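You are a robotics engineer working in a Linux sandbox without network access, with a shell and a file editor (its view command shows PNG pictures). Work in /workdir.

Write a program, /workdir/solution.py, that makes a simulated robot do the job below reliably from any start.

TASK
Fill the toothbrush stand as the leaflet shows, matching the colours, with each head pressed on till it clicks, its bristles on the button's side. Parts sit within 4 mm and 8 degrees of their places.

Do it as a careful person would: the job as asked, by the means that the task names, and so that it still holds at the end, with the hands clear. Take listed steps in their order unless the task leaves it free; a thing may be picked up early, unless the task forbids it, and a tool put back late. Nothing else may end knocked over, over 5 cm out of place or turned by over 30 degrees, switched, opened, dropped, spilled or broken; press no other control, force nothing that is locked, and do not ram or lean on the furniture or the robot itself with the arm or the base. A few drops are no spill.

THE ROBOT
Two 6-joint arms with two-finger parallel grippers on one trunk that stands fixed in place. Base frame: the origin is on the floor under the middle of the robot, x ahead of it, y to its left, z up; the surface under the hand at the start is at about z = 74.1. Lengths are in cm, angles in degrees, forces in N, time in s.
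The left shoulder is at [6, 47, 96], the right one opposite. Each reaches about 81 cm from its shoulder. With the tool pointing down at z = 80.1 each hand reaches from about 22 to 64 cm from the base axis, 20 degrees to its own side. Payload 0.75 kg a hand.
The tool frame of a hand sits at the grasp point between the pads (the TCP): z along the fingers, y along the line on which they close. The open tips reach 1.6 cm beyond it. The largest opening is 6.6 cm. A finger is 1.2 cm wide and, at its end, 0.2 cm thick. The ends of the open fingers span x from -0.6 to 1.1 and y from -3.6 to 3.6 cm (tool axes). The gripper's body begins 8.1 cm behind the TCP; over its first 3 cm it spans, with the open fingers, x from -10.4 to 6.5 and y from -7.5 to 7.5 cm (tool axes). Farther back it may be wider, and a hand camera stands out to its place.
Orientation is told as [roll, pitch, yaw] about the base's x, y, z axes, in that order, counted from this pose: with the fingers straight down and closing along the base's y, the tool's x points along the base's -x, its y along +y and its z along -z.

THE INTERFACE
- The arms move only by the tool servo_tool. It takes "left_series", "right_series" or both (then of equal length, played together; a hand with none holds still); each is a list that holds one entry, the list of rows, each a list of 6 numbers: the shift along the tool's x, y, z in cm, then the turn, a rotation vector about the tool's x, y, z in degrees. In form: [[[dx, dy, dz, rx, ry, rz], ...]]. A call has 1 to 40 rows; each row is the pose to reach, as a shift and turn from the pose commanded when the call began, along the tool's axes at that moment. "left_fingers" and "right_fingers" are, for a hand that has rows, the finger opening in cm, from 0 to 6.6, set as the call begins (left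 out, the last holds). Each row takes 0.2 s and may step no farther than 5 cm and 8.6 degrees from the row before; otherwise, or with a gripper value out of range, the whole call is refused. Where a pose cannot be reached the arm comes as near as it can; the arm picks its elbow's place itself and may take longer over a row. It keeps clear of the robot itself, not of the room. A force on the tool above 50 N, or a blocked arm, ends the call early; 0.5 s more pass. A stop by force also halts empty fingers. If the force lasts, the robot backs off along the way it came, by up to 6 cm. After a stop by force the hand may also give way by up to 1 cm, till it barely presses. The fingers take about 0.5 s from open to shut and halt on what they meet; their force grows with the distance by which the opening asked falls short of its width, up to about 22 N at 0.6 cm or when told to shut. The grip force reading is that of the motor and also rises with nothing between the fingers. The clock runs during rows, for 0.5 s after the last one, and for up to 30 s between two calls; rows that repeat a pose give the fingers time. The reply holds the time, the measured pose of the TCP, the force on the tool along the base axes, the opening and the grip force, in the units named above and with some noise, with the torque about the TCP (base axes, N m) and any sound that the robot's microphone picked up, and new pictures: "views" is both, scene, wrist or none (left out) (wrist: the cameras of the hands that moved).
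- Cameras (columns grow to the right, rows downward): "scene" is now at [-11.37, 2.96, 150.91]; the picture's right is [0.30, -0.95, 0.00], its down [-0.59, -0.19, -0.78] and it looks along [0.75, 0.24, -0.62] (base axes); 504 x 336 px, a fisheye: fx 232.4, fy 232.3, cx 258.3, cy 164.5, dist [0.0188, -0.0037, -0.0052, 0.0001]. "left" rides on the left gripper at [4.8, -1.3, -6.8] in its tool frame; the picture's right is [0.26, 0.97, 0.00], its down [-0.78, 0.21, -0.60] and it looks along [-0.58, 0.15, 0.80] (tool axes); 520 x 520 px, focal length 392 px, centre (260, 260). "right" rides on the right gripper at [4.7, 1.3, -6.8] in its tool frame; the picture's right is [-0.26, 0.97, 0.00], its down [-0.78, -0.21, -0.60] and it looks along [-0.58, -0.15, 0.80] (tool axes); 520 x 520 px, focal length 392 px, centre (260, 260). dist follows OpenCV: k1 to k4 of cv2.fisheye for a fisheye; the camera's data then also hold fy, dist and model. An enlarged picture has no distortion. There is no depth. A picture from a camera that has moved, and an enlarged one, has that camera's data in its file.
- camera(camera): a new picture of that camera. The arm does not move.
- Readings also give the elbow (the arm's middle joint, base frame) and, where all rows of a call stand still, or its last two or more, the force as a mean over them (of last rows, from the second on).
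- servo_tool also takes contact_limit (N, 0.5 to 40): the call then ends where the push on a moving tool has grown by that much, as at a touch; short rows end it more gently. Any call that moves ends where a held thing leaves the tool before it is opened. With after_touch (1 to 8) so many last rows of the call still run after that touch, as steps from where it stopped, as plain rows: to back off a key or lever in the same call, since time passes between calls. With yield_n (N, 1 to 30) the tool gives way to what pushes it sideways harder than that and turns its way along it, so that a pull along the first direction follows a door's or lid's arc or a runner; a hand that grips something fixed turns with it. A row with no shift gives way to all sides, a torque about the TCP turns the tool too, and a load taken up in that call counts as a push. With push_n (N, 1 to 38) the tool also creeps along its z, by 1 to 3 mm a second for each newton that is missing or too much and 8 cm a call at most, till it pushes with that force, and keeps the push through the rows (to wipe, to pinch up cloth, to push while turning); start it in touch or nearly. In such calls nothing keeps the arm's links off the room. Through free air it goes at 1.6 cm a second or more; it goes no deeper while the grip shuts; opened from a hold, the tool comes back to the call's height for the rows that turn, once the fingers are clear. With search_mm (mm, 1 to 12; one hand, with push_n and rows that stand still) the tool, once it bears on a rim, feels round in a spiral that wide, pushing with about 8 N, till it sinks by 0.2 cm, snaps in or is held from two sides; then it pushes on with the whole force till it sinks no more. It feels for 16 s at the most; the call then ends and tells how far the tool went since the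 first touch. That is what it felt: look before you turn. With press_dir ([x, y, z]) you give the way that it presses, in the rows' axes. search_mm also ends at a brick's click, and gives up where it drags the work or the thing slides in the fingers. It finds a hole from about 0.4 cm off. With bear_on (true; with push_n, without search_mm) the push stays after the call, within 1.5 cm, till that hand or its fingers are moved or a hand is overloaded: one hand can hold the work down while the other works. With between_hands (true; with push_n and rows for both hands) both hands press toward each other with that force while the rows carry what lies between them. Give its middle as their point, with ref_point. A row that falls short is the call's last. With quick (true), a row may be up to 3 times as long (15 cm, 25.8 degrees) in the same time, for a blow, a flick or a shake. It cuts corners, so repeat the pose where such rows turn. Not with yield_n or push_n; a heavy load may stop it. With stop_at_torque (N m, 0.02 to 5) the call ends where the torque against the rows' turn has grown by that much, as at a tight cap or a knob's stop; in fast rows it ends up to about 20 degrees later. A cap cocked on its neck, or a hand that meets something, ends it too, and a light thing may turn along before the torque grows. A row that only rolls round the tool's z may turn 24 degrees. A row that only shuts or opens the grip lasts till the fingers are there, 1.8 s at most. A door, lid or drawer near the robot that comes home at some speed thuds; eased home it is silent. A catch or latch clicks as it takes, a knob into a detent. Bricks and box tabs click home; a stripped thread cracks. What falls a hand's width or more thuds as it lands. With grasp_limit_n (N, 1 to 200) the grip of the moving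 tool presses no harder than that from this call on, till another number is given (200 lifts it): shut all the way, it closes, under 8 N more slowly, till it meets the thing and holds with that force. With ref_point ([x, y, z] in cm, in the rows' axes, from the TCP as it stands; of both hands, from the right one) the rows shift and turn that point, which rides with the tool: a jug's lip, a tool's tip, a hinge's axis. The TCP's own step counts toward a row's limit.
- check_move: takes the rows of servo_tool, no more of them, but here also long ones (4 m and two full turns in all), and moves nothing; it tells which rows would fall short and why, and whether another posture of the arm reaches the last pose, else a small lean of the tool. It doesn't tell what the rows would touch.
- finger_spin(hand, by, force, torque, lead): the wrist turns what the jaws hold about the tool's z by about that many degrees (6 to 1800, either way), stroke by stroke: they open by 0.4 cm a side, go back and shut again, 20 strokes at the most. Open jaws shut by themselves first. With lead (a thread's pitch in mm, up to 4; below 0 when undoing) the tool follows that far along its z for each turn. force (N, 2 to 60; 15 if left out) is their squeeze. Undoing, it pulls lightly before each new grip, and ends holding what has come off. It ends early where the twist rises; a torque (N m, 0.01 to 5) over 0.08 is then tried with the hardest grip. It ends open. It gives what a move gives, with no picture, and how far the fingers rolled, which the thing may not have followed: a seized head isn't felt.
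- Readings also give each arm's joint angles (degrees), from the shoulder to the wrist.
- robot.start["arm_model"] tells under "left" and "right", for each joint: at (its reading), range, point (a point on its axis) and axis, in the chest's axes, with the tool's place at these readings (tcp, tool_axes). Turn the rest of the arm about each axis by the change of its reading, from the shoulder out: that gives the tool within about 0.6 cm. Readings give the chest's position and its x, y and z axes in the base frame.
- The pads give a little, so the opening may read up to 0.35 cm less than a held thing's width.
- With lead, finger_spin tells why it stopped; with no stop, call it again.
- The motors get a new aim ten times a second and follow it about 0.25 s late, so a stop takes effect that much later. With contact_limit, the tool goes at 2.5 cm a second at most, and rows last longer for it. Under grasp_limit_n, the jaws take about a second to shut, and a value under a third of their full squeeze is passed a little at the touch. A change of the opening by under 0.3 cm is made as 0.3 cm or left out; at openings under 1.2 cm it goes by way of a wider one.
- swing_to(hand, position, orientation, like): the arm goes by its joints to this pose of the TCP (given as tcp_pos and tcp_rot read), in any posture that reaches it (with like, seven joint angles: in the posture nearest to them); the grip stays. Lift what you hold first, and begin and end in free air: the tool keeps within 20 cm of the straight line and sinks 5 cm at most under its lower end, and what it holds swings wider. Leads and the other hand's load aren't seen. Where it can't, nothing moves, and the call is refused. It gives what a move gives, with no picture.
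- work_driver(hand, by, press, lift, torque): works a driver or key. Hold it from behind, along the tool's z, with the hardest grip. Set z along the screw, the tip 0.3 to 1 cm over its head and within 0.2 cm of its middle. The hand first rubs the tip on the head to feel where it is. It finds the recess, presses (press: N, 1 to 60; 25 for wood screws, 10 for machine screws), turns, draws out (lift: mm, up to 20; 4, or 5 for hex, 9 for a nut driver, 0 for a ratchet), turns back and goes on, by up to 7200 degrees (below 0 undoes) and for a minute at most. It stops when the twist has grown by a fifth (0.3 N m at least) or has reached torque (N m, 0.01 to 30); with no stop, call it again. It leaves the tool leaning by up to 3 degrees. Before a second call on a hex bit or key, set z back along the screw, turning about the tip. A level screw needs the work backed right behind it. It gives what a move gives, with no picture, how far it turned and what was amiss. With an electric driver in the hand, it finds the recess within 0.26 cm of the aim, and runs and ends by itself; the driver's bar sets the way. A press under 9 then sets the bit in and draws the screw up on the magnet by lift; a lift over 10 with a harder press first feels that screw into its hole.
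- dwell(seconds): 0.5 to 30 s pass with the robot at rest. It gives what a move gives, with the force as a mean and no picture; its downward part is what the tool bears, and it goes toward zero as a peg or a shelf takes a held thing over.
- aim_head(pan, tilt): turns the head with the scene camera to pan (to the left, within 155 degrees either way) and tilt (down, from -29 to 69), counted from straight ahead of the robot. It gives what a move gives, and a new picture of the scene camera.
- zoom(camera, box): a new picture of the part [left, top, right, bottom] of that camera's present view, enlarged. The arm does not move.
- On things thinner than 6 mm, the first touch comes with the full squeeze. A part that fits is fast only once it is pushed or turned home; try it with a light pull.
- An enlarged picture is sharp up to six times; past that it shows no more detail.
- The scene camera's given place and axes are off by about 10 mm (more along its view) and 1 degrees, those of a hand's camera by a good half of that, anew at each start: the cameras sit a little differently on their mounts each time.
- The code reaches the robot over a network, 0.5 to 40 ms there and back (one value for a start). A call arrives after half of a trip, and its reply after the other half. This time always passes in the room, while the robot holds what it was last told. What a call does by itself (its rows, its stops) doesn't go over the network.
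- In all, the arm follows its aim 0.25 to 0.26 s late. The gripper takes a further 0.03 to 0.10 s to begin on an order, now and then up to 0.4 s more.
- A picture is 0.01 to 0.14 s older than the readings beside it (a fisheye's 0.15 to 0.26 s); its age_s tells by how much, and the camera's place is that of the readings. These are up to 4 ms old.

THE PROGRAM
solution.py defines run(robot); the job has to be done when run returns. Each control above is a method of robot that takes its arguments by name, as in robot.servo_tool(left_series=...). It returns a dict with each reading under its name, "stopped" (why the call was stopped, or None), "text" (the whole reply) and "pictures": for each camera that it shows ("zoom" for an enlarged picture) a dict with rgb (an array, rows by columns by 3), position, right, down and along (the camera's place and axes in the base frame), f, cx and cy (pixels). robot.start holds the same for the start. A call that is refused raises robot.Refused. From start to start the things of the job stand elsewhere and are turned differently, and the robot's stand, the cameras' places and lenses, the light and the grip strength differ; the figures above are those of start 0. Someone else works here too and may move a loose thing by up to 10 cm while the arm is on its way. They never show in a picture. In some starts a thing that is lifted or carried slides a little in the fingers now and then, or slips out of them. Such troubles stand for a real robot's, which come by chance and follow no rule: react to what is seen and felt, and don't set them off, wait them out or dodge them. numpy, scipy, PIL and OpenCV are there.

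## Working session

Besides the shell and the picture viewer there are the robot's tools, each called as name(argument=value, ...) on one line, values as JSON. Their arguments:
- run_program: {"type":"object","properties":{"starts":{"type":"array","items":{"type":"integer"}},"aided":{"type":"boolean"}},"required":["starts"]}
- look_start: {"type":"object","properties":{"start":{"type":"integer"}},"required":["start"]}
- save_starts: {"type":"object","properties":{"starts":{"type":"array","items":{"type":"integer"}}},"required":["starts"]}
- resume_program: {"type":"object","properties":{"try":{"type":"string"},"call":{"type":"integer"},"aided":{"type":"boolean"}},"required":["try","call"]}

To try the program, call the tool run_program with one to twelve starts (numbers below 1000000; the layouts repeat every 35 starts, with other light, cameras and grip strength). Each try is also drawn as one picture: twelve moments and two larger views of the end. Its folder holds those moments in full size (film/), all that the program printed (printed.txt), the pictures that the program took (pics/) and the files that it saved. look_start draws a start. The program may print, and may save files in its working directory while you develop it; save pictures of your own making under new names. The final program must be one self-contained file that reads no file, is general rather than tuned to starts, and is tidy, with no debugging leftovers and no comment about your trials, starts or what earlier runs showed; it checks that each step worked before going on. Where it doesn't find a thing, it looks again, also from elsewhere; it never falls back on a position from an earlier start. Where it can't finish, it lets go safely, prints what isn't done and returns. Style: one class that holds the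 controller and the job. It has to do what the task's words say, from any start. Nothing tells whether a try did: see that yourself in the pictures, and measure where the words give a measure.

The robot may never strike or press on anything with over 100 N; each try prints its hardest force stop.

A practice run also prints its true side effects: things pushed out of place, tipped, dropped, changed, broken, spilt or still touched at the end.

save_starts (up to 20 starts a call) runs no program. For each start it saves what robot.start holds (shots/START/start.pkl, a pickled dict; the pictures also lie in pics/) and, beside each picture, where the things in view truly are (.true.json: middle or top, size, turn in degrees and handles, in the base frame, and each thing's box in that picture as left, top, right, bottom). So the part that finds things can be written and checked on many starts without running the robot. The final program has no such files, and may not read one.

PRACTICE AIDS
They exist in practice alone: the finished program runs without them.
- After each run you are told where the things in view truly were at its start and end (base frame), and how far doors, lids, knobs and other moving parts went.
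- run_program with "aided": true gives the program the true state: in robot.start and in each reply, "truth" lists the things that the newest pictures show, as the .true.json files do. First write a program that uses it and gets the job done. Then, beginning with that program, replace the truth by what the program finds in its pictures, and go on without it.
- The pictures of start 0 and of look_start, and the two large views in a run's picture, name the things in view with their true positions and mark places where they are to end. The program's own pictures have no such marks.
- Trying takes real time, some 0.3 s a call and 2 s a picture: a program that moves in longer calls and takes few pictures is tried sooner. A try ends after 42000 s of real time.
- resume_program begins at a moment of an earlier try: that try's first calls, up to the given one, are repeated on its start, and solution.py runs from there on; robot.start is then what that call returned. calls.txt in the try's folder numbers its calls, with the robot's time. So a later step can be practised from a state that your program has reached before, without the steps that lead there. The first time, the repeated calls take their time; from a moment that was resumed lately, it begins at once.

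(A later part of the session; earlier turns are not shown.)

```bash
cd /workdir && cat src/e_*.py src/f_*.py
```

```text
    # ------------------------------------------------------------------------ looking

    def photo(self, arm=None, box=None):
        """A picture of an arm's camera, or of the scene camera, with its calibrated pose."""
        name = arm.name if arm else 'scene'
        reply = self.call('camera', camera=name) if box is None else self.call('zoom', camera=name, box=list(map(float, box)))
        picture = reply['pictures'][name if box is None else 'zoom']
        view = Record(rgb=np.array(picture['rgb'], np.uint8), f=picture['f'], told=camera_pose(picture), arm=arm,
                      centre=np.array([picture['cx'], picture['cy']]) - 0.5, joints=self.joints(arm) if arm else None,
                      robot=TRUNK + [s for a in self.arms for s in self.arm_solids(a, camera=a is not arm)])
        return self.develop(view)

    def develop(self, view):
        view.pose = self.view_pose(view)
        view.colours = blur(view.rgb, 0.6) / self.white.get(view.arm.name if view.arm else 'scene', 1)
        return view

    def view_pose(self, view):
        if view.arm:
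            return self.correction(view.arm, view.joints) @ view.told @ view.arm.mount
        return view.told @ self.scene_mount

    def zoom_box(self, arm, points):
        """The square in a camera's picture that takes in the points, or None if they are out of view."""
        lens = arm.lens if arm else self.lens
        pose = self.tool(arm) @ arm.camera @ arm.mount if arm else camera_pose(lens) @ self.scene_mount
        seen = apply(inv(pose), points)
        flat = seen[:, :2] / np.maximum(seen[:, 2:], 0.1)
        if lens.get('model') == 'fisheye':
            flat = cv2.fisheye.distortPoints(flat[None], np.eye(3), np.array(lens['dist'], float))[0]
        pixels, frame = flat * lens['f'] + (lens['cx'], lens['cy']), np.array(np.shape(lens['rgb'])[1::-1])
        low, high = np.clip(pixels.min(0), 0, frame), np.clip(pixels.max(0), 0, frame)
        if (high - low).min() < 2:
            return None
        half = np.clip((high - low).max(), frame.max() / 6, frame.min() - 1) / 2
        middle = np.clip((low + high) / 2, half + 0.1, frame - half - 0.1)
        return np.r_[middle - half, middle + half]

    def panorama(self):
        """A sharp picture of the whole table, pieced together from enlargements of the scene camera."""
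        middle, side = np.array([self.lens['cx'], self.lens['cy'] - 10]), np.shape(self.lens['rgb'])[1] / 6
        wide = self.photo(box=np.r_[middle - (1.8 * side, side), middle + (1.8 * side, side)])
        view = Record(**{**vars(wide), 'f': 1250.0, 'centre': np.array([920.0, 500.0])})
        frame = (1840, 880)

        def spread(tile, image):
            scale = view.f / tile.f
            return cv2.warpAffine(image.astype(np.float32), np.c_[scale * np.eye(2), view.centre - scale * tile.centre], frame)

        rough = spread(wide, wide.rgb)
        total, weights = rough * 1e-3, np.full(frame[::-1], 1e-3, np.float32)
        for place in grid((-1.3, -0.44, 0.44, 1.3), (-0.43, 0.43)):
            tile = self.photo(box=np.r_[middle + (place - 0.5) * side, middle + (place + 0.5) * side])
            rows, columns = (ramp(np.minimum(np.arange(n), np.arange(n)[::-1]), 2, 25) for n in tile.rgb.shape[:2])
            weight, image = spread(tile, np.outer(rows, columns)), spread(tile, tile.rgb)
            usable = (weight > 0.5) & (rough[..., 1] > 30) & (np.maximum(rough, image).max(2) < 235)
            gain = rough[usable].sum() / image[usable].sum() if usable.any() else 1
            total += image * (gain * weight[..., None])
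            weights += weight
        view.rgb = np.clip(total / weights[..., None] + 0.5, 0, 255).astype(np.uint8)
        return self.develop(view)

    def viewpoints(self, arm, point, distances, count=2500):
        """Clear postures in which the hand's camera shows the point above its fingers."""
        def draw(low, high):
            return self.random.uniform(low, high, count)

        cameras = (shift(point) @ turn(Z, draw(-180, 180)) @ turn(Y, draw(125, 178)) @ shift(0, 0, -draw(*distances))
                   @ turn(Z, draw(20, 160)) @ turn(X, -17))
        joints = self.joints_for(arm, cameras @ inv(arm.camera @ arm.mount))
        joints = joints[joint_room(joints) > 6]
        return joints[self.clearance(arm, joints, hand_balls(WIDEST), self.obstacles(arm), 2.5) > 2]

    def find_stand(self):
        """Folds the arms out of the view and finds the stand with the scene camera."""
        for arm in self.arms:
            joints = self.joints(arm)
            arm.rest = np.array([-15.0, -28, 112, 0, 75, 0])
            self.sweep(arm, [np.array([joints[0], -25, 100, 0, 100, joints[5]]), arm.rest], WIDEST)
            self.anchor(arm)
        for pan, tilt in ((0, 52), (15, 48), (-15, 48)):
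            self.lens = self.call('aim_head', pan=pan, tilt=tilt)['pictures']['scene']
            self.call('dwell', seconds=0.5)
            view = self.panorama()
            _, self.stand, self.size = match_stand(view, TABLE_HEIGHT + MAT_THICKNESS + STAND_HEIGHT)
            if self.sight_stand(view, 18):
                return view
        raise RuntimeError('the stand is not to be seen')

    def against_stand(self, pose):
        pose = inv(self.stand) @ pose
        pose[:3, 3] /= self.size
        return pose

    def sight_stand(self, view, reach):
        view.sight = sight_holes(view, self.against_stand(view.pose), reach)
        return view.sight is not None

    def calibrate(self, scene):
        """Finds the arms' joint offsets, the cameras' mounts and the stand's pose and size from many views."""
        stand, size, views = self.stand, self.size, [scene]
        arm_prior = [2, 2, 2, 3, 3, 3] + [0.2, 0.2, 0.2, 0.4, 0.4, 0.01] + [0.6, 0.6, 0.9, 0.4, 0.4, 0.4]
        prior = np.array([2, 2, 2, 3, 0.04] + [1, 1, 1.5, 1, 1, 1] + arm_prior * 2)

        def misfit(x):
            values = x * prior
            self.stand, self.size = stand @ shift(values[:3]) @ turn(Z, values[3]), size * (1 + values[4])
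            self.scene_mount = twist(values[5:11])
            for each, (offsets, base, mount) in zip(self.arms, values[11:].reshape(2, 3, 6)):
                each.offsets, each.base, each.mount = offsets, each.shoulder @ twist(base), twist(mount)
            return np.concatenate([x] + [v.sight.weight @ untwist(inv(v.sight.pose) @ self.against_stand(self.view_pose(v)))
                                         for v in views])

        self.unknown = placed([solid(grid((-80, 80), (-90, 90), (-20, 16))), solid(grid((9, 80), (-45, 45), (-20, 30)))], stand)
        estimate = np.zeros(len(prior))
        for arm in self.arms:
            options = self.viewpoints(arm, stand[:3, 3], (24, 38), 12000)
            options = options[(np.abs(options[:, [3, 5]]).max(1) < 95) & (options[:, 4] < 100)]
            weight, seen = np.array([2, 1.5, 1.5, 0.7, 1, 0.7]), 0
            for _ in range(3):
                tour = [options[self.random.integers(len(options))]]
                while len(tour) < 11 - seen:
                    tour.append(options[norm((options[:, None] - tour) * weight, axis=2).min(1).argmax()])
                while tour:
                    self.travel(arm, tour.pop(norm(tour - self.joints(arm), axis=1).argmin()))
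                    view = self.photo(arm)
                    if self.sight_stand(view, 75 if seen < 3 else 36):
                        views.append(view)
                        seen += 1
                        estimate = least_squares(misfit, estimate, max_nfev=3).x
                        misfit(estimate)
                if seen >= 9:
                    break
            else:
                raise RuntimeError(f'the {arm.name} camera does not make out the stand')
            aside = np.array([27, stand[Y, 3] / 3 - 44 * arm.sign, 109])
            toward = stand[:3, 3] - aside
            arm.rest = self.joints_for(arm, shift(aside) @ turn(Z, np.degrees(np.arctan2(toward[Y], toward[X]))) @ turn(Y, 140))
            self.park(arm)
        misfit(least_squares(misfit, estimate, loss='soft_l1', f_scale=3, max_nfev=12).x)
        mat = self.on_stand(grid((-8.5, -10), range(-12, 13), [-STAND_HEIGHT]))
        for arm in (None, *self.arms):
            places = [(v, project(v, mat, self.view_pose(v))) for v in views if v.arm is arm]
            rgb = np.vstack([sample(blur(v.rgb, 2), pixels)[in_frame(v, pixels, 0)] for v, pixels in places]) + 1
            self.white[arm.name if arm else 'scene'] = np.float32(np.median(rgb / rgb.mean(1, keepdims=True), 0) / MAT_COLOUR)
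        return [self.develop(view) for view in views]

    def on_stand(self, points):
        """Where points lie that are given against the stand of unit size."""
        return apply(self.stand, self.size * np.asarray(points, float))

    def find_furniture(self, scene, views):
        """Enters the stand, the mat, the table and the leaflet as things to keep clear of."""
        xs, ys = np.arange(-25, 15, 0.1), np.arange(-44, 44, 0.1)
        rgb = sample(scene.colours, project(scene, self.on_stand(grid(xs, ys, [-STAND_HEIGHT]))).reshape(len(xs), len(ys), 2))
        change = np.log((blur(rgb, 1) + 5) / (np.median(rgb[np.abs(xs + 9) < 1][:, np.abs(ys) < 15], (0, 1)) + 5))
        mat = (change.mean(2) < 0.45) & (np.ptp(change, axis=2) < 0.16)
        front, back = xs[list(middle_run(mat[:, np.abs(np.abs(ys) - 23) < 8].mean(1) > 0.3, np.searchsorted(xs, -9)))]
        right, left = ys[list(middle_run((mat[(xs > front) & (xs < back)].mean(0) > 0.2) | (np.abs(ys) < 25), len(ys) // 2))]
        self.mat = np.array([[front, right], [max(back, STAND_X[1]), left]])
        self.mat_top = self.stand[Z, 3] - self.size * STAND_HEIGHT
        self.table_top = self.mat_top - self.size * MAT_THICKNESS
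        corners = grid(np.add(STAND_X, (1.5, -1.5)), np.add(STAND_Y, (1.5, -1.5)), (-STAND_HEIGHT, 0))
        self.screens = [solid(*self.on_stand(corners + 1.5 * turn(Z, np.arange(0, 360, 30))[:, None, :3, 0])), self.find_leaflet(views)]
        self.ground = [solid(self.on_stand(grid(*self.mat.T, (-5, -STAND_HEIGHT)))),
                       solid(grid((0, 150), (-120, 120), (50, self.table_top)))]

    def find_leaflet(self, views):
        """A solid for the leaflet on its board: the steep plane behind the stand that bears the most print."""
        points = apply(inv(self.stand), feature_points(views))
        points = points[(np.abs(points - (28, 0, 16)) < (22, 55, 18)).all(1)]
        best = np.zeros(len(points), bool)
        for a, b, c in self.random.choice(points, (300, 3)) if len(points) else ():
            normal = unit(np.cross(b - a, c - a))
            close = np.abs((points - a) @ normal) < 0.25
            if abs(normal[X]) > 0.5 and close.sum() > best.sum():
                best = close
        if best.sum() < 40:
            return placed([solid(grid((14, 40), (-18, 18), (-5, 28)))], self.stand)[0]
        points = points[best]
        normal = np.linalg.svd(points - points.mean(0), full_matrices=False)[2][2]
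        along = unit(np.cross(UP, normal))
        upward = np.cross(normal, along)
        places = np.sort((points - points.mean(0)) @ along)
        first, last = middle_run(np.r_[places[4:] - places[:-4] < 3], len(places) // 2)
        heights = np.array([-5, max(np.percentile(points[:, Z], 99) + 3, 24)]) - points[:, Z].mean()
        face = points.mean(0) + grid((places[first] - 1.5, places[last + 4] + 1.5), heights / upward[Z]) @ [along, upward]
        return placed([solid(face, face * (1, 1, 0) + (3, 0, -5))], self.stand)[0]

    def survey(self, views, spots, count):
        """More pictures from each hand, chosen to show the spots that the views so far show least."""
        solids, taken = self.screens + self.part_solids(), []

        def shown(view, blockers):
            eye = view.pose[:3, 3]
            return (in_frame(view, project(view, spots), 25) & ~hidden(blockers, eye, spots, 0)) * ramp(norm(spots - eye, axis=1), 75, 35)

        seen = sum(shown(view, view.robot + solids) for view in views)
        fingers = [s for side, finger in zip((-1, 1), FINGERS) for s in placed(finger, shift(0, side * WIDEST / 2, 0))]
        for arm in self.arms:
            for _ in range(count):
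                need = 0.45 ** seen * (1.2 - ramp(arm.sign * spots[:, Y], -10, 10))
                options = np.vstack([self.viewpoints(arm, spot, (30, 46), 500)[:8]
                                     for spot in self.random.choice(spots, 25, p=need / need.sum())])
                gains = [shown(Record(pose=tool @ arm.camera, f=arm.lens['f'], centre=(arm.lens['cx'], arm.lens['cy']),
                                      rgb=arm.lens['rgb']), placed(fingers, tool) + solids) for tool in self.true(arm, options)]
                if gains:
                    best = np.argmax(np.array(gains) @ need)
                    self.travel(arm, options[best], WIDEST)
                    taken.append(self.photo(arm))
                    seen = seen + gains[best]
            self.park(arm)
        return taken

    # ------------------------------------------------------------------------ finding the parts

    def list_parts(self, views):
        """The parts in the leaflet's order; the dots on the stand's front give each brush its colour."""
        tints, votes = ('blue', 'pink', 'green', 'yellow'), np.zeros((4, 4))
        for hole, view in itertools.product(range(4), views):
            dot = self.on_stand(grid([STAND_X[0] - 0.05], HOLES[hole, Y] + np.linspace(-0.6, 0.6, 5), np.linspace(-2, -0.7, 5)))
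            pixels = project(view, dot)
            shown = in_frame(view, pixels, 2) & ~hidden(self.screens + view.robot, view.pose[:3, 3], dot, 0)
            votes[hole] += [likeness(sample(view.colours, pixels), tint) @ shown for tint in tints]
        order = max(itertools.permutations(range(4)), key=lambda order: votes[range(4), order].sum())
        wanted = [(kind, None, 4 + n) for n, kind in enumerate(('tube', 'floss', 'timer', 'mug'))]
        wanted += [(kind, tints[order[hole]], hole) for kind in ('handle', 'ring') for hole in range(4)]
        wanted += [(kind, None, None) for kind in ('head', 'cover') for _ in range(4)]
        self.parts = [Record(kind=kind, tint=tint, hole=hole, name=f'{tint} {kind}' if tint else kind, pose=None, done=False,
                             failures=0, place=LOOSE, shape=make_shape(kind, tint, self.size)) for kind, tint, hole in wanted]

    def fit(self, part, guess, views, spread, pivot=None):
        """Fits a part in those of the views that show it best and from the most different sides."""
        blockers = self.screens + self.part_solids([part])
        if len(views) > 6:
            axis = apply(guess, np.outer(np.linspace(0.1, 1, 5), UP * part.shape.height))
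            eyes = np.array([view.pose[:3, 3] for view in views]) - axis[2]
            worth = np.array([view.f * (in_frame(view, project(view, axis), 10)
                                        & ~hidden(blockers + view.robot, view.pose[:3, 3], axis, 0)).mean() ** 2
                              for view in views]) / norm(eyes, axis=1).clip(25)
            chosen = []
            for _ in range(6):
                best = worth.argmax()
                chosen.append(views[best])
                worth *= ramp(angle_between(eyes, eyes[best]), -15, 35)
                worth[best] = -1
            views = chosen
        fit = fit_part(part.shape, guess, views, blockers, np.array(spread, float), pivot)
        fit.quality = fit.edges * fit.colours * ramp(fit.seen, 0, 0.8)
        return fit

    def colour_map(self, colour, views):
        """A function that gives, for a height, how well the views agree on that colour over the table."""
        known, layers, maps = [p for p in self.parts if p.pose is not None], [], {}
        for view in views:
            small = view.colours[::2, ::2]
            lattice = np.stack(np.meshgrid(*(np.arange(5, n, 10) for n in view.rgb.shape[1::-1])), -1)
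            floor = at_height(view, lattice.reshape(-1, 2), self.mat_top + 8)
            free = ~hidden(view.robot, view.pose[:3, 3], floor, 0.1).reshape(lattice.shape[:2])
            free = cv2.resize(free.astype(np.float32), small.shape[1::-1])
            for part in known:
                pixels = project(view, apply(part.pose, part.shape.corners * (1.12, 1.12, 1)))
                if np.abs(pixels).max() < 5000:
                    cv2.fillConvexPoly(free, cv2.convexHull((pixels / 2).round().astype(np.int32)), 0)
            layers.append(np.dstack([likeness(small, colour) * free, free]) * (1 if view.arm else 2))

        def at(height):
            height = round(height / CELL) * CELL
            if height not in maps:
                total, cells = 0, np.array([[CELL, 0, AREA[0, X]], [0, CELL, AREA[0, Y]], [0, 0, height], [0, 0, 1]])
                counts = np.round((AREA[1] - AREA[0]) / CELL).astype(int)
                index = np.dstack([*np.indices(counts), np.ones(counts)])
                for view, layer in zip(views, layers):
                    pixels = project(view, index @ cells[:3].T).astype(np.float32) / 2
                    total = total + cv2.remap(layer, pixels.clip(-9, 9999), None, cv2.INTER_LINEAR)
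                maps[height] = total[..., 0] / (total[..., 1] + 1)
            return maps[height]
        return at

    def guesses(self, part, views):
        """Resting poses of a part that put its telltale colour where the views show that colour, best first."""
        colour, marks, radius = TELLTALES[part.kind]
        level, found = self.colour_map(part.tint if colour == 'tint' else colour, views), []
        marks, soft = self.size * np.insert(np.array(marks, float), Y, 0, axis=1), 0.55 * radius / CELL
        taken = self.screens + self.part_solids([part])
        for rest, floor in itertools.product(ways_to_rest(part.shape), (self.table_top, self.mat_top, self.stand[Z, 3])):
            score = 0
            for x, y, z in apply(rest, marks):
                layer = level(floor + z)
                score = score + cv2.warpAffine(layer, np.c_[np.eye(2), [-y / CELL, -x / CELL]], layer.shape[::-1]) ** 0.5
            score = (score / len(marks)) ** 2
            score = blur(score, soft) - 0.5 * blur(score, 3 * soft)
            for cell in np.argwhere((score > max(0.03, 0.4 * score.max())) & (score == cv2.dilate(score, np.ones((7, 7))))):
                found.append((score[tuple(cell)] * (1.2 if rest[Z, Z] > 0.9 else 1), shift(*(AREA[0] + CELL * cell), floor) @ rest, floor))
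        poses = []
        for _, pose, floor in sorted(found, key=lambda entry: -entry[0])[:300]:
            axis = apply(pose, np.outer((0.2, 0.5, 0.8), UP * part.shape.height))
            borne = floor < self.stand[Z, 3] or gap(self.screens[:1], axis[1:2] * (1, 1, 0) + floor * UP, 1)[0] < 0.5
            if borne and gap(taken, axis, 3).min() > 0.4 * min(part.shape.radius, part.shape.height / 3):
                poses.append(pose)
        return poses

    def detect(self, part, views):
        """The best fit of a part anywhere on the table, or None."""
        poses, best, tried = self.guesses(part, views), None, []
        middle = UP * part.shape.height / 2
        for pose in poses:
            if any(norm(apply(pose, middle) - apply(old, middle)) < 1.3 and norm(untwist(inv(old) @ pose)[3:]) < 35 for old in tried):
                continue
            tried.append(pose)
            lean = 25 if part.kind == 'ring' else 9
            fit = self.fit(part, pose, views, (0.4, 0.4, 0.5, lean, lean, 15))
            if best is None or fit.quality > best.quality:
                best = fit
            if len(tried) >= (4 if best.quality > 0.45 else 14 if best.quality > 0.33 else 30):
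                break
        if best and part.kind in KEYED:
            best = max((self.fit(part, best.pose @ turn(Z, yaw), views, (0.15, 0.15, 0.15, 2, 2, 20))
                        for yaw in range(0, KEYED[part.kind], 40)), key=lambda fit: fit.evidence)
        return best if best and best.quality > 0.02 else None

    def detect_missing(self, views):
        """Looks for every part whose place isn't known."""
        missing = sorted((p for p in self.parts if p.pose is None), key=lambda p: list(TELLTALES).index(p.kind))
        for part in missing:
            fit = self.detect(part, views)
            part.pose = fit.pose if fit else None
        for part in missing:
            if part.pose is not None:
                part.last = fit = self.fit(part, part.pose, views, (0.15, 0.15, 0.15, 3, 3, 5))
                part.pose = fit.pose if fit.quality > 0.1 else None
```

```bash
cd /workdir && cat src/g_*.py src/h_*.py src/i_*.py
```

```text
    # ------------------------------------------------------------------------ planning

    def seated(self, hole, kind=None):
        """The parts, of that kind if one is given, that sit in or over a hole."""
        return [p for p in self.parts if p.done and p.hole == hole and kind in (None, p.kind)]

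    def seat(self, kind, hole):
        """Where a kind of part belongs at a hole, and how far it has to be let down to get there."""
        if kind in SEATS:
            height, top = self.size * np.array(SEATS[kind])
            return Record(pose=self.seated(hole, 'handle')[0].pose @ shift(0, 0, height), depth=top - height, hole=hole)
        pose = self.stand @ shift(self.size * np.r_[HOLES[hole, :2], -HOLE_DEPTH])
        return Record(pose=pose, depth=self.size * HOLE_DEPTH, hole=hole)

    def free_spots(self, part):
        """Places on the mat where a part can be stood for a while, or laid if it doesn't stand now."""
        border, others = part.shape.radius / self.size + 1, self.screens + self.part_solids([part])
        cells = grid(*(np.arange(low + border, high - border) for low, high in self.mat.T), [-STAND_HEIGHT])
        room = gap(others, self.on_stand(cells) + [[0.5 * UP], [2 * UP]], 9).min(0)
        inside = self.size * np.abs(cells[:, None, :2] - self.mat).min((1, 2))

        def spread_out(room, count):
            while room.max() > 1.3 and count:
                cell, count = cells[room.argmax()], count - 1
                room[norm(cells - cell, axis=1) < 5.5] = 0
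                yield self.stand @ shift(self.size * cell)

        poses = list(spread_out(room - part.shape.radius, 24))
        if not self.stands(part):
            lying = lowered(part.shape, turn(Z, HEADINGS[::3]) @ turn(Y, 90) @ shift(0, 0, -part.shape.height / 2))
            poses += [pose for spot in spread_out(np.minimum(room, inside + 1) - part.shape.height / 2, 2) for pose in spot @ lying]
        return [Record(pose=pose, depth=0.0, hole=None, left=0.0) for pose in poses]

    def stands(self, part):
        return angle_between(part.pose[:3, 2], UP) < 50

    def opening_for(self, part):
        return min(self.size * GRIPS[part.kind][0], WIDEST)

    def grips(self, part):
        """Poses of the tool against a part, by style, tilt and heading, and what speaks against each."""
        styles = np.array(GRIPS[part.kind][2])
        tilts = np.arange(0, 80, 7.5) if self.stands(part) else np.r_[-120:-44:15, 45:130:7.5]
        rank, tilt, heading = np.meshgrid(np.arange(len(styles)), tilts + 2.9 * part.failures % 7.5, HEADINGS, indexing='ij')
        tips, pad_x, pad_z = np.moveaxis(styles[rank], -1, 0)
        poses = turn(Z, heading) @ turn(Y, 180 - tilt) @ shift(-pad_x, 0, -pad_z)
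        poses = shift(0, 0, self.size * tips - apply(poses, grid(TIP_SPAN, [0], [FINGERTIP]))[..., Z].min(-1)) @ poses
        body = hand_balls(0)[FINGER_BALLS:]
        room = (gap(part.shape.solids, apply(poses, body[:, :3]), body[:, 3] + 1) - body[:, 3]).min(-1)
        on_button = (part.kind == 'handle') & (np.abs(np.sin(np.radians(heading))) > 0.75) & ((rank == 1) | (np.abs(tilt) < 30))
        return poses, np.where((room < 0.3) | on_button, np.inf, 0.3 * rank + ((np.abs(tilt) - 35) / 50) ** 2 + (tilt < 0))

    def way_out(self, part, grip):
        """How far the tool has to back off from a grip for its fingers to be clear of the part."""
        tip, way = apply(grip, FINGERTIP * UP), -grip[..., :3, 2]
        by_top = (part.shape.height + 0.6 - tip[..., Z]) / np.maximum(way[..., Z], 0.01)
        by_side = (part.shape.radius + 0.6 + norm(tip[..., :2], axis=-1)) / np.maximum(norm(way[..., :2], axis=-1), 0.01)
        return np.minimum(by_top, by_side) + 1.5

    def effort(self, arm, part, place, grips, least_room=0.25):
        """How awkward it is to take or leave a part at a place with each grip; infinite where it can't be done."""
        tools = (place.pose @ grips).reshape(-1, 4, 4)
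        back = self.way_out(part, grips).ravel()
        path = [tools @ shift(0, 0, -share * back) for share in (0, 0.5, 1)]
        path += [shift(share * (place.depth + LIFT) * UP) @ tools for share in (0.5, 1)]
        joints = self.joints_for(arm, np.stack(path, 1))
        slack, effort = joint_room(joints).min(1), np.full(len(tools), np.inf)
        joints, reached = joints[slack > 0], slack > 0
        if reached.any():
            balls, beneath = hand_balls(self.opening_for(part)), [p for p in self.seated(place.hole) if p is not part]
            firm = self.ground + self.screens[:1] + [s for p in beneath for s in placed(p.shape.solids, p.pose)]
            loose = TRUNK + self.screens[1:] + self.arm_solids(self.other(arm)) + self.part_solids([part, *beneath])
            room = np.min([self.clearance(arm, joints, balls, loose, 2.0),
                           self.clearance(arm, joints, balls[FINGER_BALLS:], firm, 2.0),
                           8 * self.clearance(arm, joints, balls[:FINGER_BALLS], firm, 0.25)], (0, 2))
            cramp = 1.5 * ramp(slack[reached], 16, 0) ** 2 + 0.5 * ((joints[:, 0, [3, 5]] / 100) ** 2).sum(1)
            effort[reached] = np.where(room > least_room, cramp + 4 * ramp(room, 1.8, 0.25) ** 3, np.inf)
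        return effort.reshape(grips.shape[:-2])

    def place_of(self, part):
        return Record(pose=part.pose, depth=part.place.depth, hole=part.place.hole)

    def pick_costs(self, part):
        """What it costs to take a part from where it is, by arm and grip."""
        grips, drawback = self.grips(part)
        return np.array([drawback + self.effort(arm, part, self.place_of(part), grips) for arm in self.arms])

    def plan(self, part, seat=None, away_from=None):
        """The first move on the easiest way of a part to its seat, or else to a spot away from some points.

        Gives the arm, its grip, the cost of the whole way and the places where the part may be set
        down, each with the cost that is left from there for each heading of the part.
        """
        grips, drawback = self.grips(part)
        places = self.free_spots(part)
        for place in places:
            aside = away_from is not None and norm(away_from - place.pose[:3, 3], axis=1).min() > 12
            place.left = np.full(len(HEADINGS), 0.0 if aside else np.inf)
        if seat:
            seat.left = np.where(HEADINGS % KEYED.get(part.kind, 15) == 0, 0, np.inf)
            places.append(seat)
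        if not places:
            return Record(cost=np.inf)
        efforts = np.array([[self.effort(arm, part, place, grips) for arm in self.arms] for place in places])
        efforts = np.stack([np.roll(efforts, -n, -1) for n in range(len(HEADINGS))], 1).reshape(len(places), len(HEADINGS), -1)
        drawback, left = np.tile(drawback.ravel(), 2), np.array([place.left for place in places])
        on_mat = np.array([place.hole is None for place in places])
        for _ in range(4):
            in_hand = (efforts + left[..., None]).min((0, 1))
            left[on_mat] = np.minimum(left, REGRIP + (efforts + drawback + in_hand).min(2))[on_mat]
        for place, costs in zip(places, left):
            place.left = costs
        total = in_hand + self.pick_costs(part).ravel()
        arm, *index = np.unravel_index(total.argmin(), (2, *grips.shape[:3]))
        return Record(cost=total.min(), part=part, arm=self.arms[arm], grip=grips[tuple(index)], places=places)

    def destination(self, arm, places):
        """The best of the places for the part as it now lies in the fingers, turned to its best heading."""
        grips = turn(Z, HEADINGS) @ inv(arm.hold)
        costs = np.array([place.left + self.effort(arm, arm.load, place, grips) for place in places])
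        if not np.isfinite(costs.min()):
            raise RuntimeError(f'no place within reach for the {arm.load.name}')
        n, heading = np.unravel_index(costs.argmin(), costs.shape)
        place, heading = places[n], HEADINGS[heading]
        return Record(pose=place.pose @ turn(Z, heading), heading=heading, depth=place.depth, hole=place.hole)

    # ------------------------------------------------------------------------ taking and setting down

    def close_ups(self, part, below=1.0):
        """Enlarged pictures of a part and of what is below it, from every camera that has it in view."""
        sides = (part.shape.radius + 1.5) * np.array([-1, 1])
        points = apply(part.pose, grid(sides, sides, (-below, part.shape.height + 1)))
        boxes = [(arm, self.zoom_box(arm, points)) for arm in (None, *self.arms)]
        return [self.photo(arm, box) for arm, box in boxes if box is not None]

    def measure(self, part, views, freedom=1.0, pivot=None):
        """The best fit of a part near where it is taken to be, or None if the views don't show it there."""
        near, wide = freedom * np.array([[0.2, 0.2, 0.2, 2.5, 2.5, 5], [0.6, 0.6, 0.6, 10, 10, 10]])
        best = self.fit(part, part.pose, views, near, pivot)
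        for _ in range(3):
            fit = self.fit(part, self.fit(part, best.pose, views, wide, pivot).pose, views, near, pivot)
            if fit.quality < best.quality + 0.03:
                break
            best = fit
        return best if best.quality > 0.15 else None

    def confirm(self, part):
        """Takes a close look at a loose part."""
        fit = self.measure(part, self.close_ups(part))
        part.pose = fit.pose if fit else None
        if not fit:
            raise RuntimeError(f'the {part.name} is not where it was')

    def holds(self, arm):
        least, most = self.size * np.array(GRIPS[arm.load.kind][1])
        return least < self.width(arm) < most

    def inspect(self, arm, place=None):
        """Measures how the part lies in the fingers, and where the handle stands that it is to go on."""
        part = arm.load
        if not self.holds(arm):
            raise RuntimeError(f'the {part.name} is not in the fingers')
        onto = self.seated(place.hole, 'handle') if place and part.kind in SEATS else []
        hold, pivot = between_pads(arm.hold)
        part.pose = self.tool(arm) @ hold
        views = self.close_ups(part, place.depth + 15 if onto else 1.0)
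        fit = self.measure(part, views, np.array([1, 0.02, 1, 0.2, 1, 1]), pivot)
        if not fit:
            raise RuntimeError(f'the {part.name} is not to be made out in the fingers')
        part.pose, arm.hold = fit.pose, inv(self.tool(arm)) @ fit.pose
        for handle in onto:
            handle.pose = self.fit(handle, handle.pose, views, (0.07, 0.07, 0.04, 0.3, 0.3, 2), np.eye(4)).pose
            place.pose = self.seat(part.kind, place.hole).pose @ turn(Z, place.heading)

    def pick(self, arm, part, grip):
        back = self.way_out(part, grip)
        self.travel(arm, self.joints_for(arm, part.pose @ grip @ shift(0, 0, -back)), self.opening_for(part))
        for short in (1.0, 0.0):
            self.confirm(part)
            if not np.isfinite(self.effort(arm, part, self.place_of(part), grip, least_room=-0.7)):
                raise RuntimeError(f'the {part.name} needs another grip')
            arm.way_back = part.pose @ grip @ shift(0, 0, -back)
            self.creep(arm, part.pose @ grip @ shift(0, 0, -short))
        self.shut_fingers(arm, SQUEEZE.get(part.kind, 200))
        arm.load, arm.hold = part, inv(self.tool(arm)) @ part.pose
        if not self.holds(arm):
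            raise RuntimeError(f'the fingers missed the {part.name}')
        arm.way_back = None
        self.glide(arm, shift((part.place.depth + LIFT) * UP) @ self.aim(arm), pace=0.6)
        part.place = LOOSE
        self.inspect(arm)

    def foot(self, arm):
        return (self.tool(arm) @ arm.hold)[:3, 3]

    def above(self, place, part, height):
        """A part's pose on its way down to a place.  A cover gives the bristles room as it passes them."""
        aside = 0.3 * ramp(height, 0.5 * place.depth, 0.85 * place.depth) if part.kind == 'cover' and place.depth else 0
        return shift(height * UP) @ place.pose @ shift(apply(turn(Z, -place.heading), (-aside, 0, 0)))

    def line_up(self, arm, place):
        """Brings the held part exactly over its place.  The joints stick, so each try comes from above anew."""
        goal = self.above(place, arm.load, place.depth + HOVER)
        aim, sideways = goal @ inv(arm.hold), 0.4 * unit(np.cross(UP, goal[:3, 3] - arm.base[:3, 3]))
        for attempt in range(7 if place.depth else 2):
            self.glide(arm, shift((LIFT - HOVER) * UP + sideways) @ aim, aim, pace=0.6)
            miss = goal[:3, 3] - self.foot(arm)
            if norm(miss[:2]) < (0.05 + 0.01 * attempt if place.depth else 0.5) and abs(miss[Z]) < 0.3:
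                return
            aim = shift(miss * (1 if attempt < 2 else 0.7)) @ aim

    def lower(self, arm, place):
        """Lets the held part down step by step, keeping it over its place.  Tells whether it got there."""
        part, self.clicked = arm.load, False
        pressed = part.kind == 'head' and place.hole is not None
        level = place.pose[Z, 3] + self.aim(arm)[Z, 3] - self.foot(arm)[Z]
        for height in np.linspace(place.depth + HOVER, 0.2 if pressed else -0.15, int(place.depth / 1.1) + 3)[1:]:
            miss = (self.above(place, part, height)[:3, 3] - self.foot(arm)).clip(-0.3, 0.3)
            self.glide(arm, shift(*0.7 * miss[:2], level + height - self.aim(arm)[Z, 3]) @ self.aim(arm), pace=0.4)
            if self.foot(arm)[Z] - place.pose[Z, 3] > height + 0.9:
                return False
        return self.press_home(arm, place, level) if pressed else True

    def press_home(self, arm, place, level):
        """Presses a head straight down till it clicks, then eases off to the level at which the hand rests."""
        eased_off, straight = shift((level - 0.2 - self.aim(arm)[Z, 3]) * UP) @ self.aim(arm), place.pose @ inv(arm.hold)
        for _ in range(20):
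            if self.clicked or self.readings[f'{arm.name}_force'][Z] > 42:
                break
            tool = self.tool(arm)
            bent = self.joints_for(arm, shift((tool[Z, 3] - straight[Z, 3]) * UP) @ straight) - self.joints_for(arm, tool)
            self.glide(arm, shift(-0.4 * UP) @ self.true(arm, arm.target + 0.7 * bent))
        self.glide(arm, eased_off, pace=0.5)
        return self.clicked

    def release(self, arm):
        """Opens the fingers and draws them back from the part."""
        part = arm.load
        part.pose, arm.load = self.tool(arm) @ arm.hold, None
        self.open_fingers(arm, self.opening_for(part))
        self.glide(arm, shift(0.3 * UP) @ self.aim(arm) @ shift(0, 0, -self.way_out(part, inv(arm.hold))), pace=0.7)

    def put(self, arm, place):
        part = arm.load
        self.travel(arm, self.joints_for(arm, self.above(place, part, place.depth + LIFT) @ inv(arm.hold)))
        for _ in range(4):
            self.inspect(arm, place)
            arm.way_back = self.above(place, part, place.depth + LIFT) @ inv(arm.hold)
            self.line_up(arm, place)
            if self.lower(arm, place):
                break
            self.glide(arm, arm.way_back)
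        else:
            raise RuntimeError(f'the {part.name} does not go into its place')
        self.release(arm)
        arm.way_back, part.place = None, place
        self.confirm(part)
        if place.hole is not None:
            part.hole, part.done = place.hole, self.sits_right(part, place)
            if not part.done:
                raise RuntimeError(f'the {part.name} does not sit right')

    def sits_right(self, part, place):
        off = inv(place.pose) @ part.pose
        turned = norm(untwist(off)[3:]) if part.kind in KEYED else angle_between(off[:3, 2], UP)
        return norm(off[:3, 3]) < 0.32 and turned < 6.5

    # ------------------------------------------------------------------------ the job

    def get_ready(self):
        """Calibrates, and finds the furniture and the parts."""
        views = self.calibrate(self.find_stand())
        self.find_furniture(views[0], views[1:])
        self.list_parts(views)
        views += [self.photo(arm) for arm in self.arms]
        self.search(views + self.survey(views, self.table_spots(), 3))
        self.unknown = []

    def table_spots(self):
        return grid(np.arange(20, 76, 4), np.arange(-48, 49, 4), [self.stand[Z, 3] + 1])

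    def search(self, views):
        """Looks for the parts whose place isn't known, in these views and then from elsewhere."""
        self.detect_missing(views)
        for _ in range(2):
            if any(part.pose is None for part in self.parts):
                views = views + self.survey(views, self.table_spots(), 2)
                self.detect_missing(views)

    def review(self):
        """Checks that the loose parts are still where they were, and finds those that aren't."""
        views = [self.panorama()] + [self.photo(arm) for arm in self.arms]
        for part in self.parts:
            if part.pose is not None and not part.done:
                fit = self.fit(part, part.pose, views, (.1, .1, .1, 1, 1, 2))
                if fit.seen > 0.6 and fit.edges * fit.colours < 0.12:
                    part.pose = None
        if any(part.pose is None for part in self.parts):
            self.search(views + self.survey(views, self.table_spots(), 2))

    def open_seats(self, kinds):
        """The kinds and holes of a step that are still to be filled; inner holes come first."""
        holes = {'floss': [5], 'timer': [6], 'mug': [7], 'tube': [4]}
        return [(kind, hole) for kind in kinds for hole in holes.get(kind, (1, 2, 0, 3)) if not self.seated(hole, kind)]

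    def next_move(self, seats):
        """The easiest move toward filling one of the seats, or one that clears the way for that."""
        best, wanted = Record(cost=np.inf), []
        for kind, hole in seats:
            for part in self.parts:
                if (part.kind == kind and part.hole in (None, hole) and part.pose is not None and not part.done
                        and part.failures < 6 and best.cost > 1.5):
                    wanted.append((part, self.seat(kind, hole)))
                    best = min(best, self.plan(*wanted[-1]), key=lambda move: move.cost)
        if np.isfinite(best.cost):
            return best
        return next(filter(None, itertools.starmap(self.make_way, wanted)), None)

    def make_way(self, part, seat):
        """A move that sets aside the loose part which most hinders this one."""
        points = np.array([apply(part.pose, UP * part.shape.height / 2), seat.pose[:3, 3]])

        def distance(other):
            return norm(points - apply(other.pose, UP * other.shape.height / 2), axis=1).min()

        def without(other):
            pose, other.pose = other.pose, None
            cost = self.pick_costs(part).min()
            other.pose = pose
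            return min(cost, 20) + distance(other) / 10

        near = [p for p in self.parts if p is not part and p.pose is not None and not p.done and distance(p) < 20]
        moves = (self.plan(other, away_from=points) for other in sorted(near, key=without))
        return next((move for move in moves if np.isfinite(move.cost)), None)

    def carry(self, move):
        """Makes one move; whatever comes of it, the hand ends empty and parked."""
        arm, part = move.arm, move.part
        try:
            self.pick(arm, part, move.grip)
            self.put(arm, self.destination(arm, move.places))
        except RuntimeError as trouble:
            print(f'Trying again: {trouble}.')
            part.failures += 1
            self.recover(arm)
        self.park(arm)
        self.review()

    def recover(self, arm):
        """Draws the hand back after a mishap, and stands on the mat what it still holds."""
        if arm.load and not self.holds(arm):
            part, arm.load = arm.load, None
            part.pose = None
            self.open_fingers(arm, self.opening_for(part))
        if arm.way_back is not None:
            self.glide(arm, arm.way_back)
            arm.way_back = None
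        if arm.load:
            self.put(arm, self.destination(arm, self.free_spots(arm.load)))

    def fill(self):
        for kinds in STEPS:
            while self.open_seats(kinds):
                move = self.next_move(self.open_seats(kinds))
                if move is None:
                    raise RuntimeError('no way is left to go on')
                self.carry(move)
```

```bash
cd /workdir && cat src/z_dev.py src/zz_*.py tools/rv.py tools/ed.py make.sh
```

```text
import pickle, time, traceback, os
np.set_printoptions(precision=2, suppress=True, linewidth=200)
class Dev(StandFiller):
    def __init__(s, robot):
        if robot.start['time_s']>0: robot.start['pictures']={k:dict(right=(1,0,0),down=(0,1,0),along=(0,0,1),position=(0,0,0)) for k in('left','right','scene')}
        super().__init__(robot); s.log = []; s.store = []; s.t0=time.time(); s.out=open('dev.txt','w'); s.tr=[]
        s.rec('start', {}, robot.start)
    def say(s,*a): print('#%d %.0fs'%(len(s.log)-1,s.readings['time_s']),*a,file=s.out,flush=True)
    def rec(s, name, kw, r):
        d = {k: v for k, v in r.items() if k != 'pictures'}
        d['pictures'] = {k: {a: b for a, b in v.items() if a != 'rgb'} for k, v in r.get('pictures', {}).items()}
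        s.log.append((name, kw, d, time.time()))
        if name not in ('zoom','camera'): s.tr=[]
        s.tr+=r.get('truth') or []
    def call(s, control, **kw):
        r = super().call(control, **kw); s.rec(control, kw, r)
        extra = [t for t in r['text'].split('\n') if not t.startswith(('time_s', 'left_', 'right_', 'chest', 'head', 'left joints', 'right joints'))]
        if extra and control not in ('zoom', 'camera','aim_head'): s.say(control, extra)
        return r
    def photo(s, arm=None, box=None):
        v = super().photo(arm, box); v.n = len(s.log) - 1; return v
    def panorama(s):
        v = super().panorama(); v.file = 'pano%d.jpg' % v.n; cv2.imwrite(v.file, v.rgb[..., ::-1],[1,97,cv2.IMWRITE_JPEG_SAMPLING_FACTOR,cv2.IMWRITE_JPEG_SAMPLING_FACTOR_444]); return v
    def slim(s, v):
        if not hasattr(v,'slim'): v.slim=Record(**{k: (x.name if k == 'arm' and x else x) for k, x in vars(v).items() if k in ('f','centre','pose','told','joints','robot','arm','n','file','sight')})
        return v.slim
    def save(s): pickle.dump(s.log, open('log.pkl', 'wb')); pickle.dump(s.store, open('store.pkl', 'wb'))
    def state(s):
        d={k:v for k,v in vars(s).items() if k not in ('robot','log','store','t0','out','tr','cur','arms','parts','readings')}
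        d['arms']=[{k:(next(i for i,p in enumerate(s.parts) if p is v) if k=='load' and v else v) for k,v in vars(a).items()} for a in s.arms]
        d['parts']=[{k:v for k,v in vars(p).items() if k!='shape'} for p in s.parts]; d['readings']={k:v for k,v in s.readings.items() if k not in('pictures','truth')}
        return d
    def keep(s,what,views=(),**more): s.store.append(Record(what=what,n=len(s.log)-1,state=s.state(),views=[s.slim(v) for v in views],truth=list(s.tr),**more))
    def index(s,part): return next(i for i,p in enumerate(s.parts) if p is part)
    def fmt(s,P): return '%s tilt %.1f yaw %.0f'%(P[:3,3],angle_between(P[:3,2],UP),np.degrees(np.arctan2(P[1,0],P[0,0])))
    def measure(s,part,views,*a):
        s.keep('measure',views,part=s.index(part),args=a); f=s.store[-1].fit=super().measure(part,views,*a)
        s.say('  measure',part.name,len(views),*(('d',untwist(inv(part.pose)@f.pose),'e%.2f c%.2f s%.1f'%(f.edges,f.colours,f.seen)) if f else ('NONE',)))
        return f
    def detect_missing(s,views):
        s.keep('detect',views); m=[p for p in s.parts if p.pose is None]; super().detect_missing(views)
        s.say('detect',len(views),'views:','; '.join('%s %s'%(p.name,'MISSING' if p.pose is None else s.fmt(p.pose) if len(m)<9 else '') for p in m if len(m)<9 or p.pose is None))
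    def carry(s,m):
        s.keep('carry'); s.cur=m.part; s.say('CARRY',m.part.name,m.arm.name,'cost %.1f'%m.cost,'grip h%.1f tilt %.0f'%(m.grip[2,3],angle_between(-m.grip[:3,2],UP)),'from',s.fmt(m.part.pose)); super().carry(m)
    def recover(s,arm): s.say('TROUBLE',traceback.format_exc().split('\n')[-2]); super().recover(arm)
    def glide(s,arm,*stops,**kw):
        r=super().glide(arm,*stops,**kw); who=traceback.extract_stack()[-2].name
        if who in('line_up','lower','press_home'):
            P=s.tool(arm)@arm.hold; s.say('   ',who,P[:3,3]-s.place.pose[:3,3],untwist(inv(s.place.pose)@P)[3:].round(1),r[arm.name+'_force'])
        return r
    def creep(s,arm,goal,*a,**k):
        r=super().creep(arm,goal,*a,**k); s.say('    creep',untwist(inv(goal)@s.tool(arm)),r[arm.name+'_force']); return r
    def shut_fingers(s,arm,f):
        if s.cur.kind=='ring': f=int(np.random.default_rng(len(s.log)).choice([6,12,200]))
        super().shut_fingers(arm,f); s.say('  width %.2f'%(s.width(arm)/s.size),f,s.readings[arm.name+'_gripper_force'])
    def put(s,arm,place): s.place=place; s.keep('put'); s.say(' put',place.hole,s.fmt(place.pose)); super().put(arm,place)
    def sits_right(s,part,place):
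        ok=super().sits_right(part,place); s.say(' SITS',part.name,ok,untwist(inv(place.pose)@part.pose)); return ok

def restore(s,d):
    vars(s).update({k:v for k,v in d.items() if k not in('arms','parts','readings')}); s.readings=dict(d['readings']); shapes={}
    for p in d['parts']:
        if (p['kind'],p['tint']) not in shapes: shapes[p['kind'],p['tint']]=make_shape(p['kind'],p['tint'],s.size)
    s.parts=[Record(**p,shape=shapes[p['kind'],p['tint']]) for p in d['parts']]
    for a,b in zip(s.arms,d['arms']):
        vars(a).update(b); a.load=None if a.load is None else s.parts[a.load]
    return s

def run(robot):
    d = Job(robot)
    try: d.work()
    except BaseException: d.say(traceback.format_exc()); print(traceback.format_exc()[-300:])
    finally: d.keep('end'); d.say('cpu %.0f real %.0f'%(time.process_time(),time.time()-d.t0)); d.save()

class Job(Dev):
    def work(s):
        s.get_ready(); s.fill()
    def work(s):
        S=pickle.load(open('/workdir/runs/015_start%d/store.pkl'%(3 if s.readings['time_s']>1000 else 0),'rb')); r0=s.readings; restore(s,S[-1].state); s.readings.update(r0)
        arm=next(a for a in s.arms if a.load); part=arm.load
        hole=min(range(4),key=lambda h:norm(s.seat('head',h).pose[:3,3]-s.foot(arm))); place=s.place=s.seat('head',hole); place.heading=0
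        def rep(r):
            P=s.tool(arm)@arm.hold; s.say(P[:3,3]-s.place.pose[:3,3],untwist(inv(s.place.pose)@P)[3:].round(1),r[arm.name+'_force'],r[arm.name+'_wrist_torque'],s.width(arm),arm.target+arm.lead-s.joints_for(arm,s.tool(arm)))
        s.inspect(arm,place)
        for i in range(8):
            r=s.glide(arm,shift(-.4*UP)@s.aim(arm)); rep(r)
            if r[arm.name+'_force'][2]>34: break
        s.inspect(arm,place); rep(r)
        for i in range(i+3): r=s.glide(arm,shift(.4*UP)@s.aim(arm)); rep(r)
        s.inspect(arm,place); rep(r)
        s.release(arm); s.confirm(part); s.sits_right(part,place)
"""rv.py rundir n [n ...]: the views of the measurements at those calls with the fitted outline"""
import sys; sys.path.insert(0,'/workdir/tools')
from data import *
exec(open('/workdir/src/z_dev.py').read()+' pass')
START=pickle.load(open('/workdir/shots/0/start.pkl','rb'))
@functools.lru_cache(3)
def store(d): return pickle.load(open(d+'/store.pkl','rb'))
def rundir(d): return d if '/' in d else '/workdir/runs/%03d_start%s'%(int(d.split('_')[0]),d.split('_')[1])
def revive(d,e):
    s=restore(StandFiller(Record(start=START)),e.state); V=[]
    for v in e.views:
        v=fat(d,Record(**vars(v))); v.arm={a.name:a for a in s.arms}.get(v.arm); V.append(s.develop(v))
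    return s,V
def pics(d,e,size=300,pad=1.5):
    s,V=revive(d,e); p=s.parts[e.part]; f=getattr(e,'fit',None); P=f.pose if f else p.pose; ims=[]
    for v in V:
        pts=[(outline(q.shape,P if q is p else q.pose,v,s.screens+s.part_solids([q])).pixels,(0,255,0) if q is p else (255,0,0)) for q in s.parts if q.pose is not None and norm(q.pose[:2,3]-P[:2,3])<2]
        if v.arm and norm(v.pose[:3,3]-P[:3,3])<22:
            im=cv2.resize(v.rgb,(size,size),interpolation=cv2.INTER_AREA); k=size/v.rgb.shape[0]
            for u,c in pts:
                for q in (u+.5)*k: im[int(q[1]),int(q[0])]=c
            im=im[::-1,::-1].copy()
        else: im=crop(v,apply(P,grid((-2,2),(-2,2),(-1,p.shape.height+1))),size,pad,pts,'%d %s %s'%(e.n,p.name,'' if f else 'NONE')); im=im[::-1,::-1] if v.arm else im
        ims.append(im)
    return ims+[np.zeros((size,size,3),np.uint8)]*(-len(ims)%3)
if __name__=='__main__':
    ims=[]
    for a in sys.argv[1:]:
        if '_' in a: d=rundir(a)
        else: ims+=pics(d,[e for e in store(d) if e.n==int(a) and e.what=='measure'][0],260,1.15)
    sheet(ims,6)
def sub(p,*pairs):
    p='/workdir/src/'+[f for f in __import__('os').listdir('/workdir/src') if f.startswith(p+'_') or f==p+'.py'][0] if '/' not in p else p
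    s=open(p).read()
    for a,b in zip(pairs[::2],pairs[1::2]):
        if isinstance(a,tuple):
            assert s.count(a[0])==1,(p,a,s.count(a[0])); i=s.index(a[0]); j=s.index(a[1],i+1) if a[1] else len(s); s=s[:i]+b+s[j:]
        else:
            assert s.count(a)==1,(p,a,s.count(a)); s=s.replace(a,b)
    open(p,'w').write(s)
#!/bin/bash
cd /workdir; cat src/[a-y]_*.py > main.py
if [ -n "$1" ]; then cat main.py src/z_dev.py src/zz_$1.py > solution.py; else cp main.py solution.py; fi
python3 -c "import solution"
```

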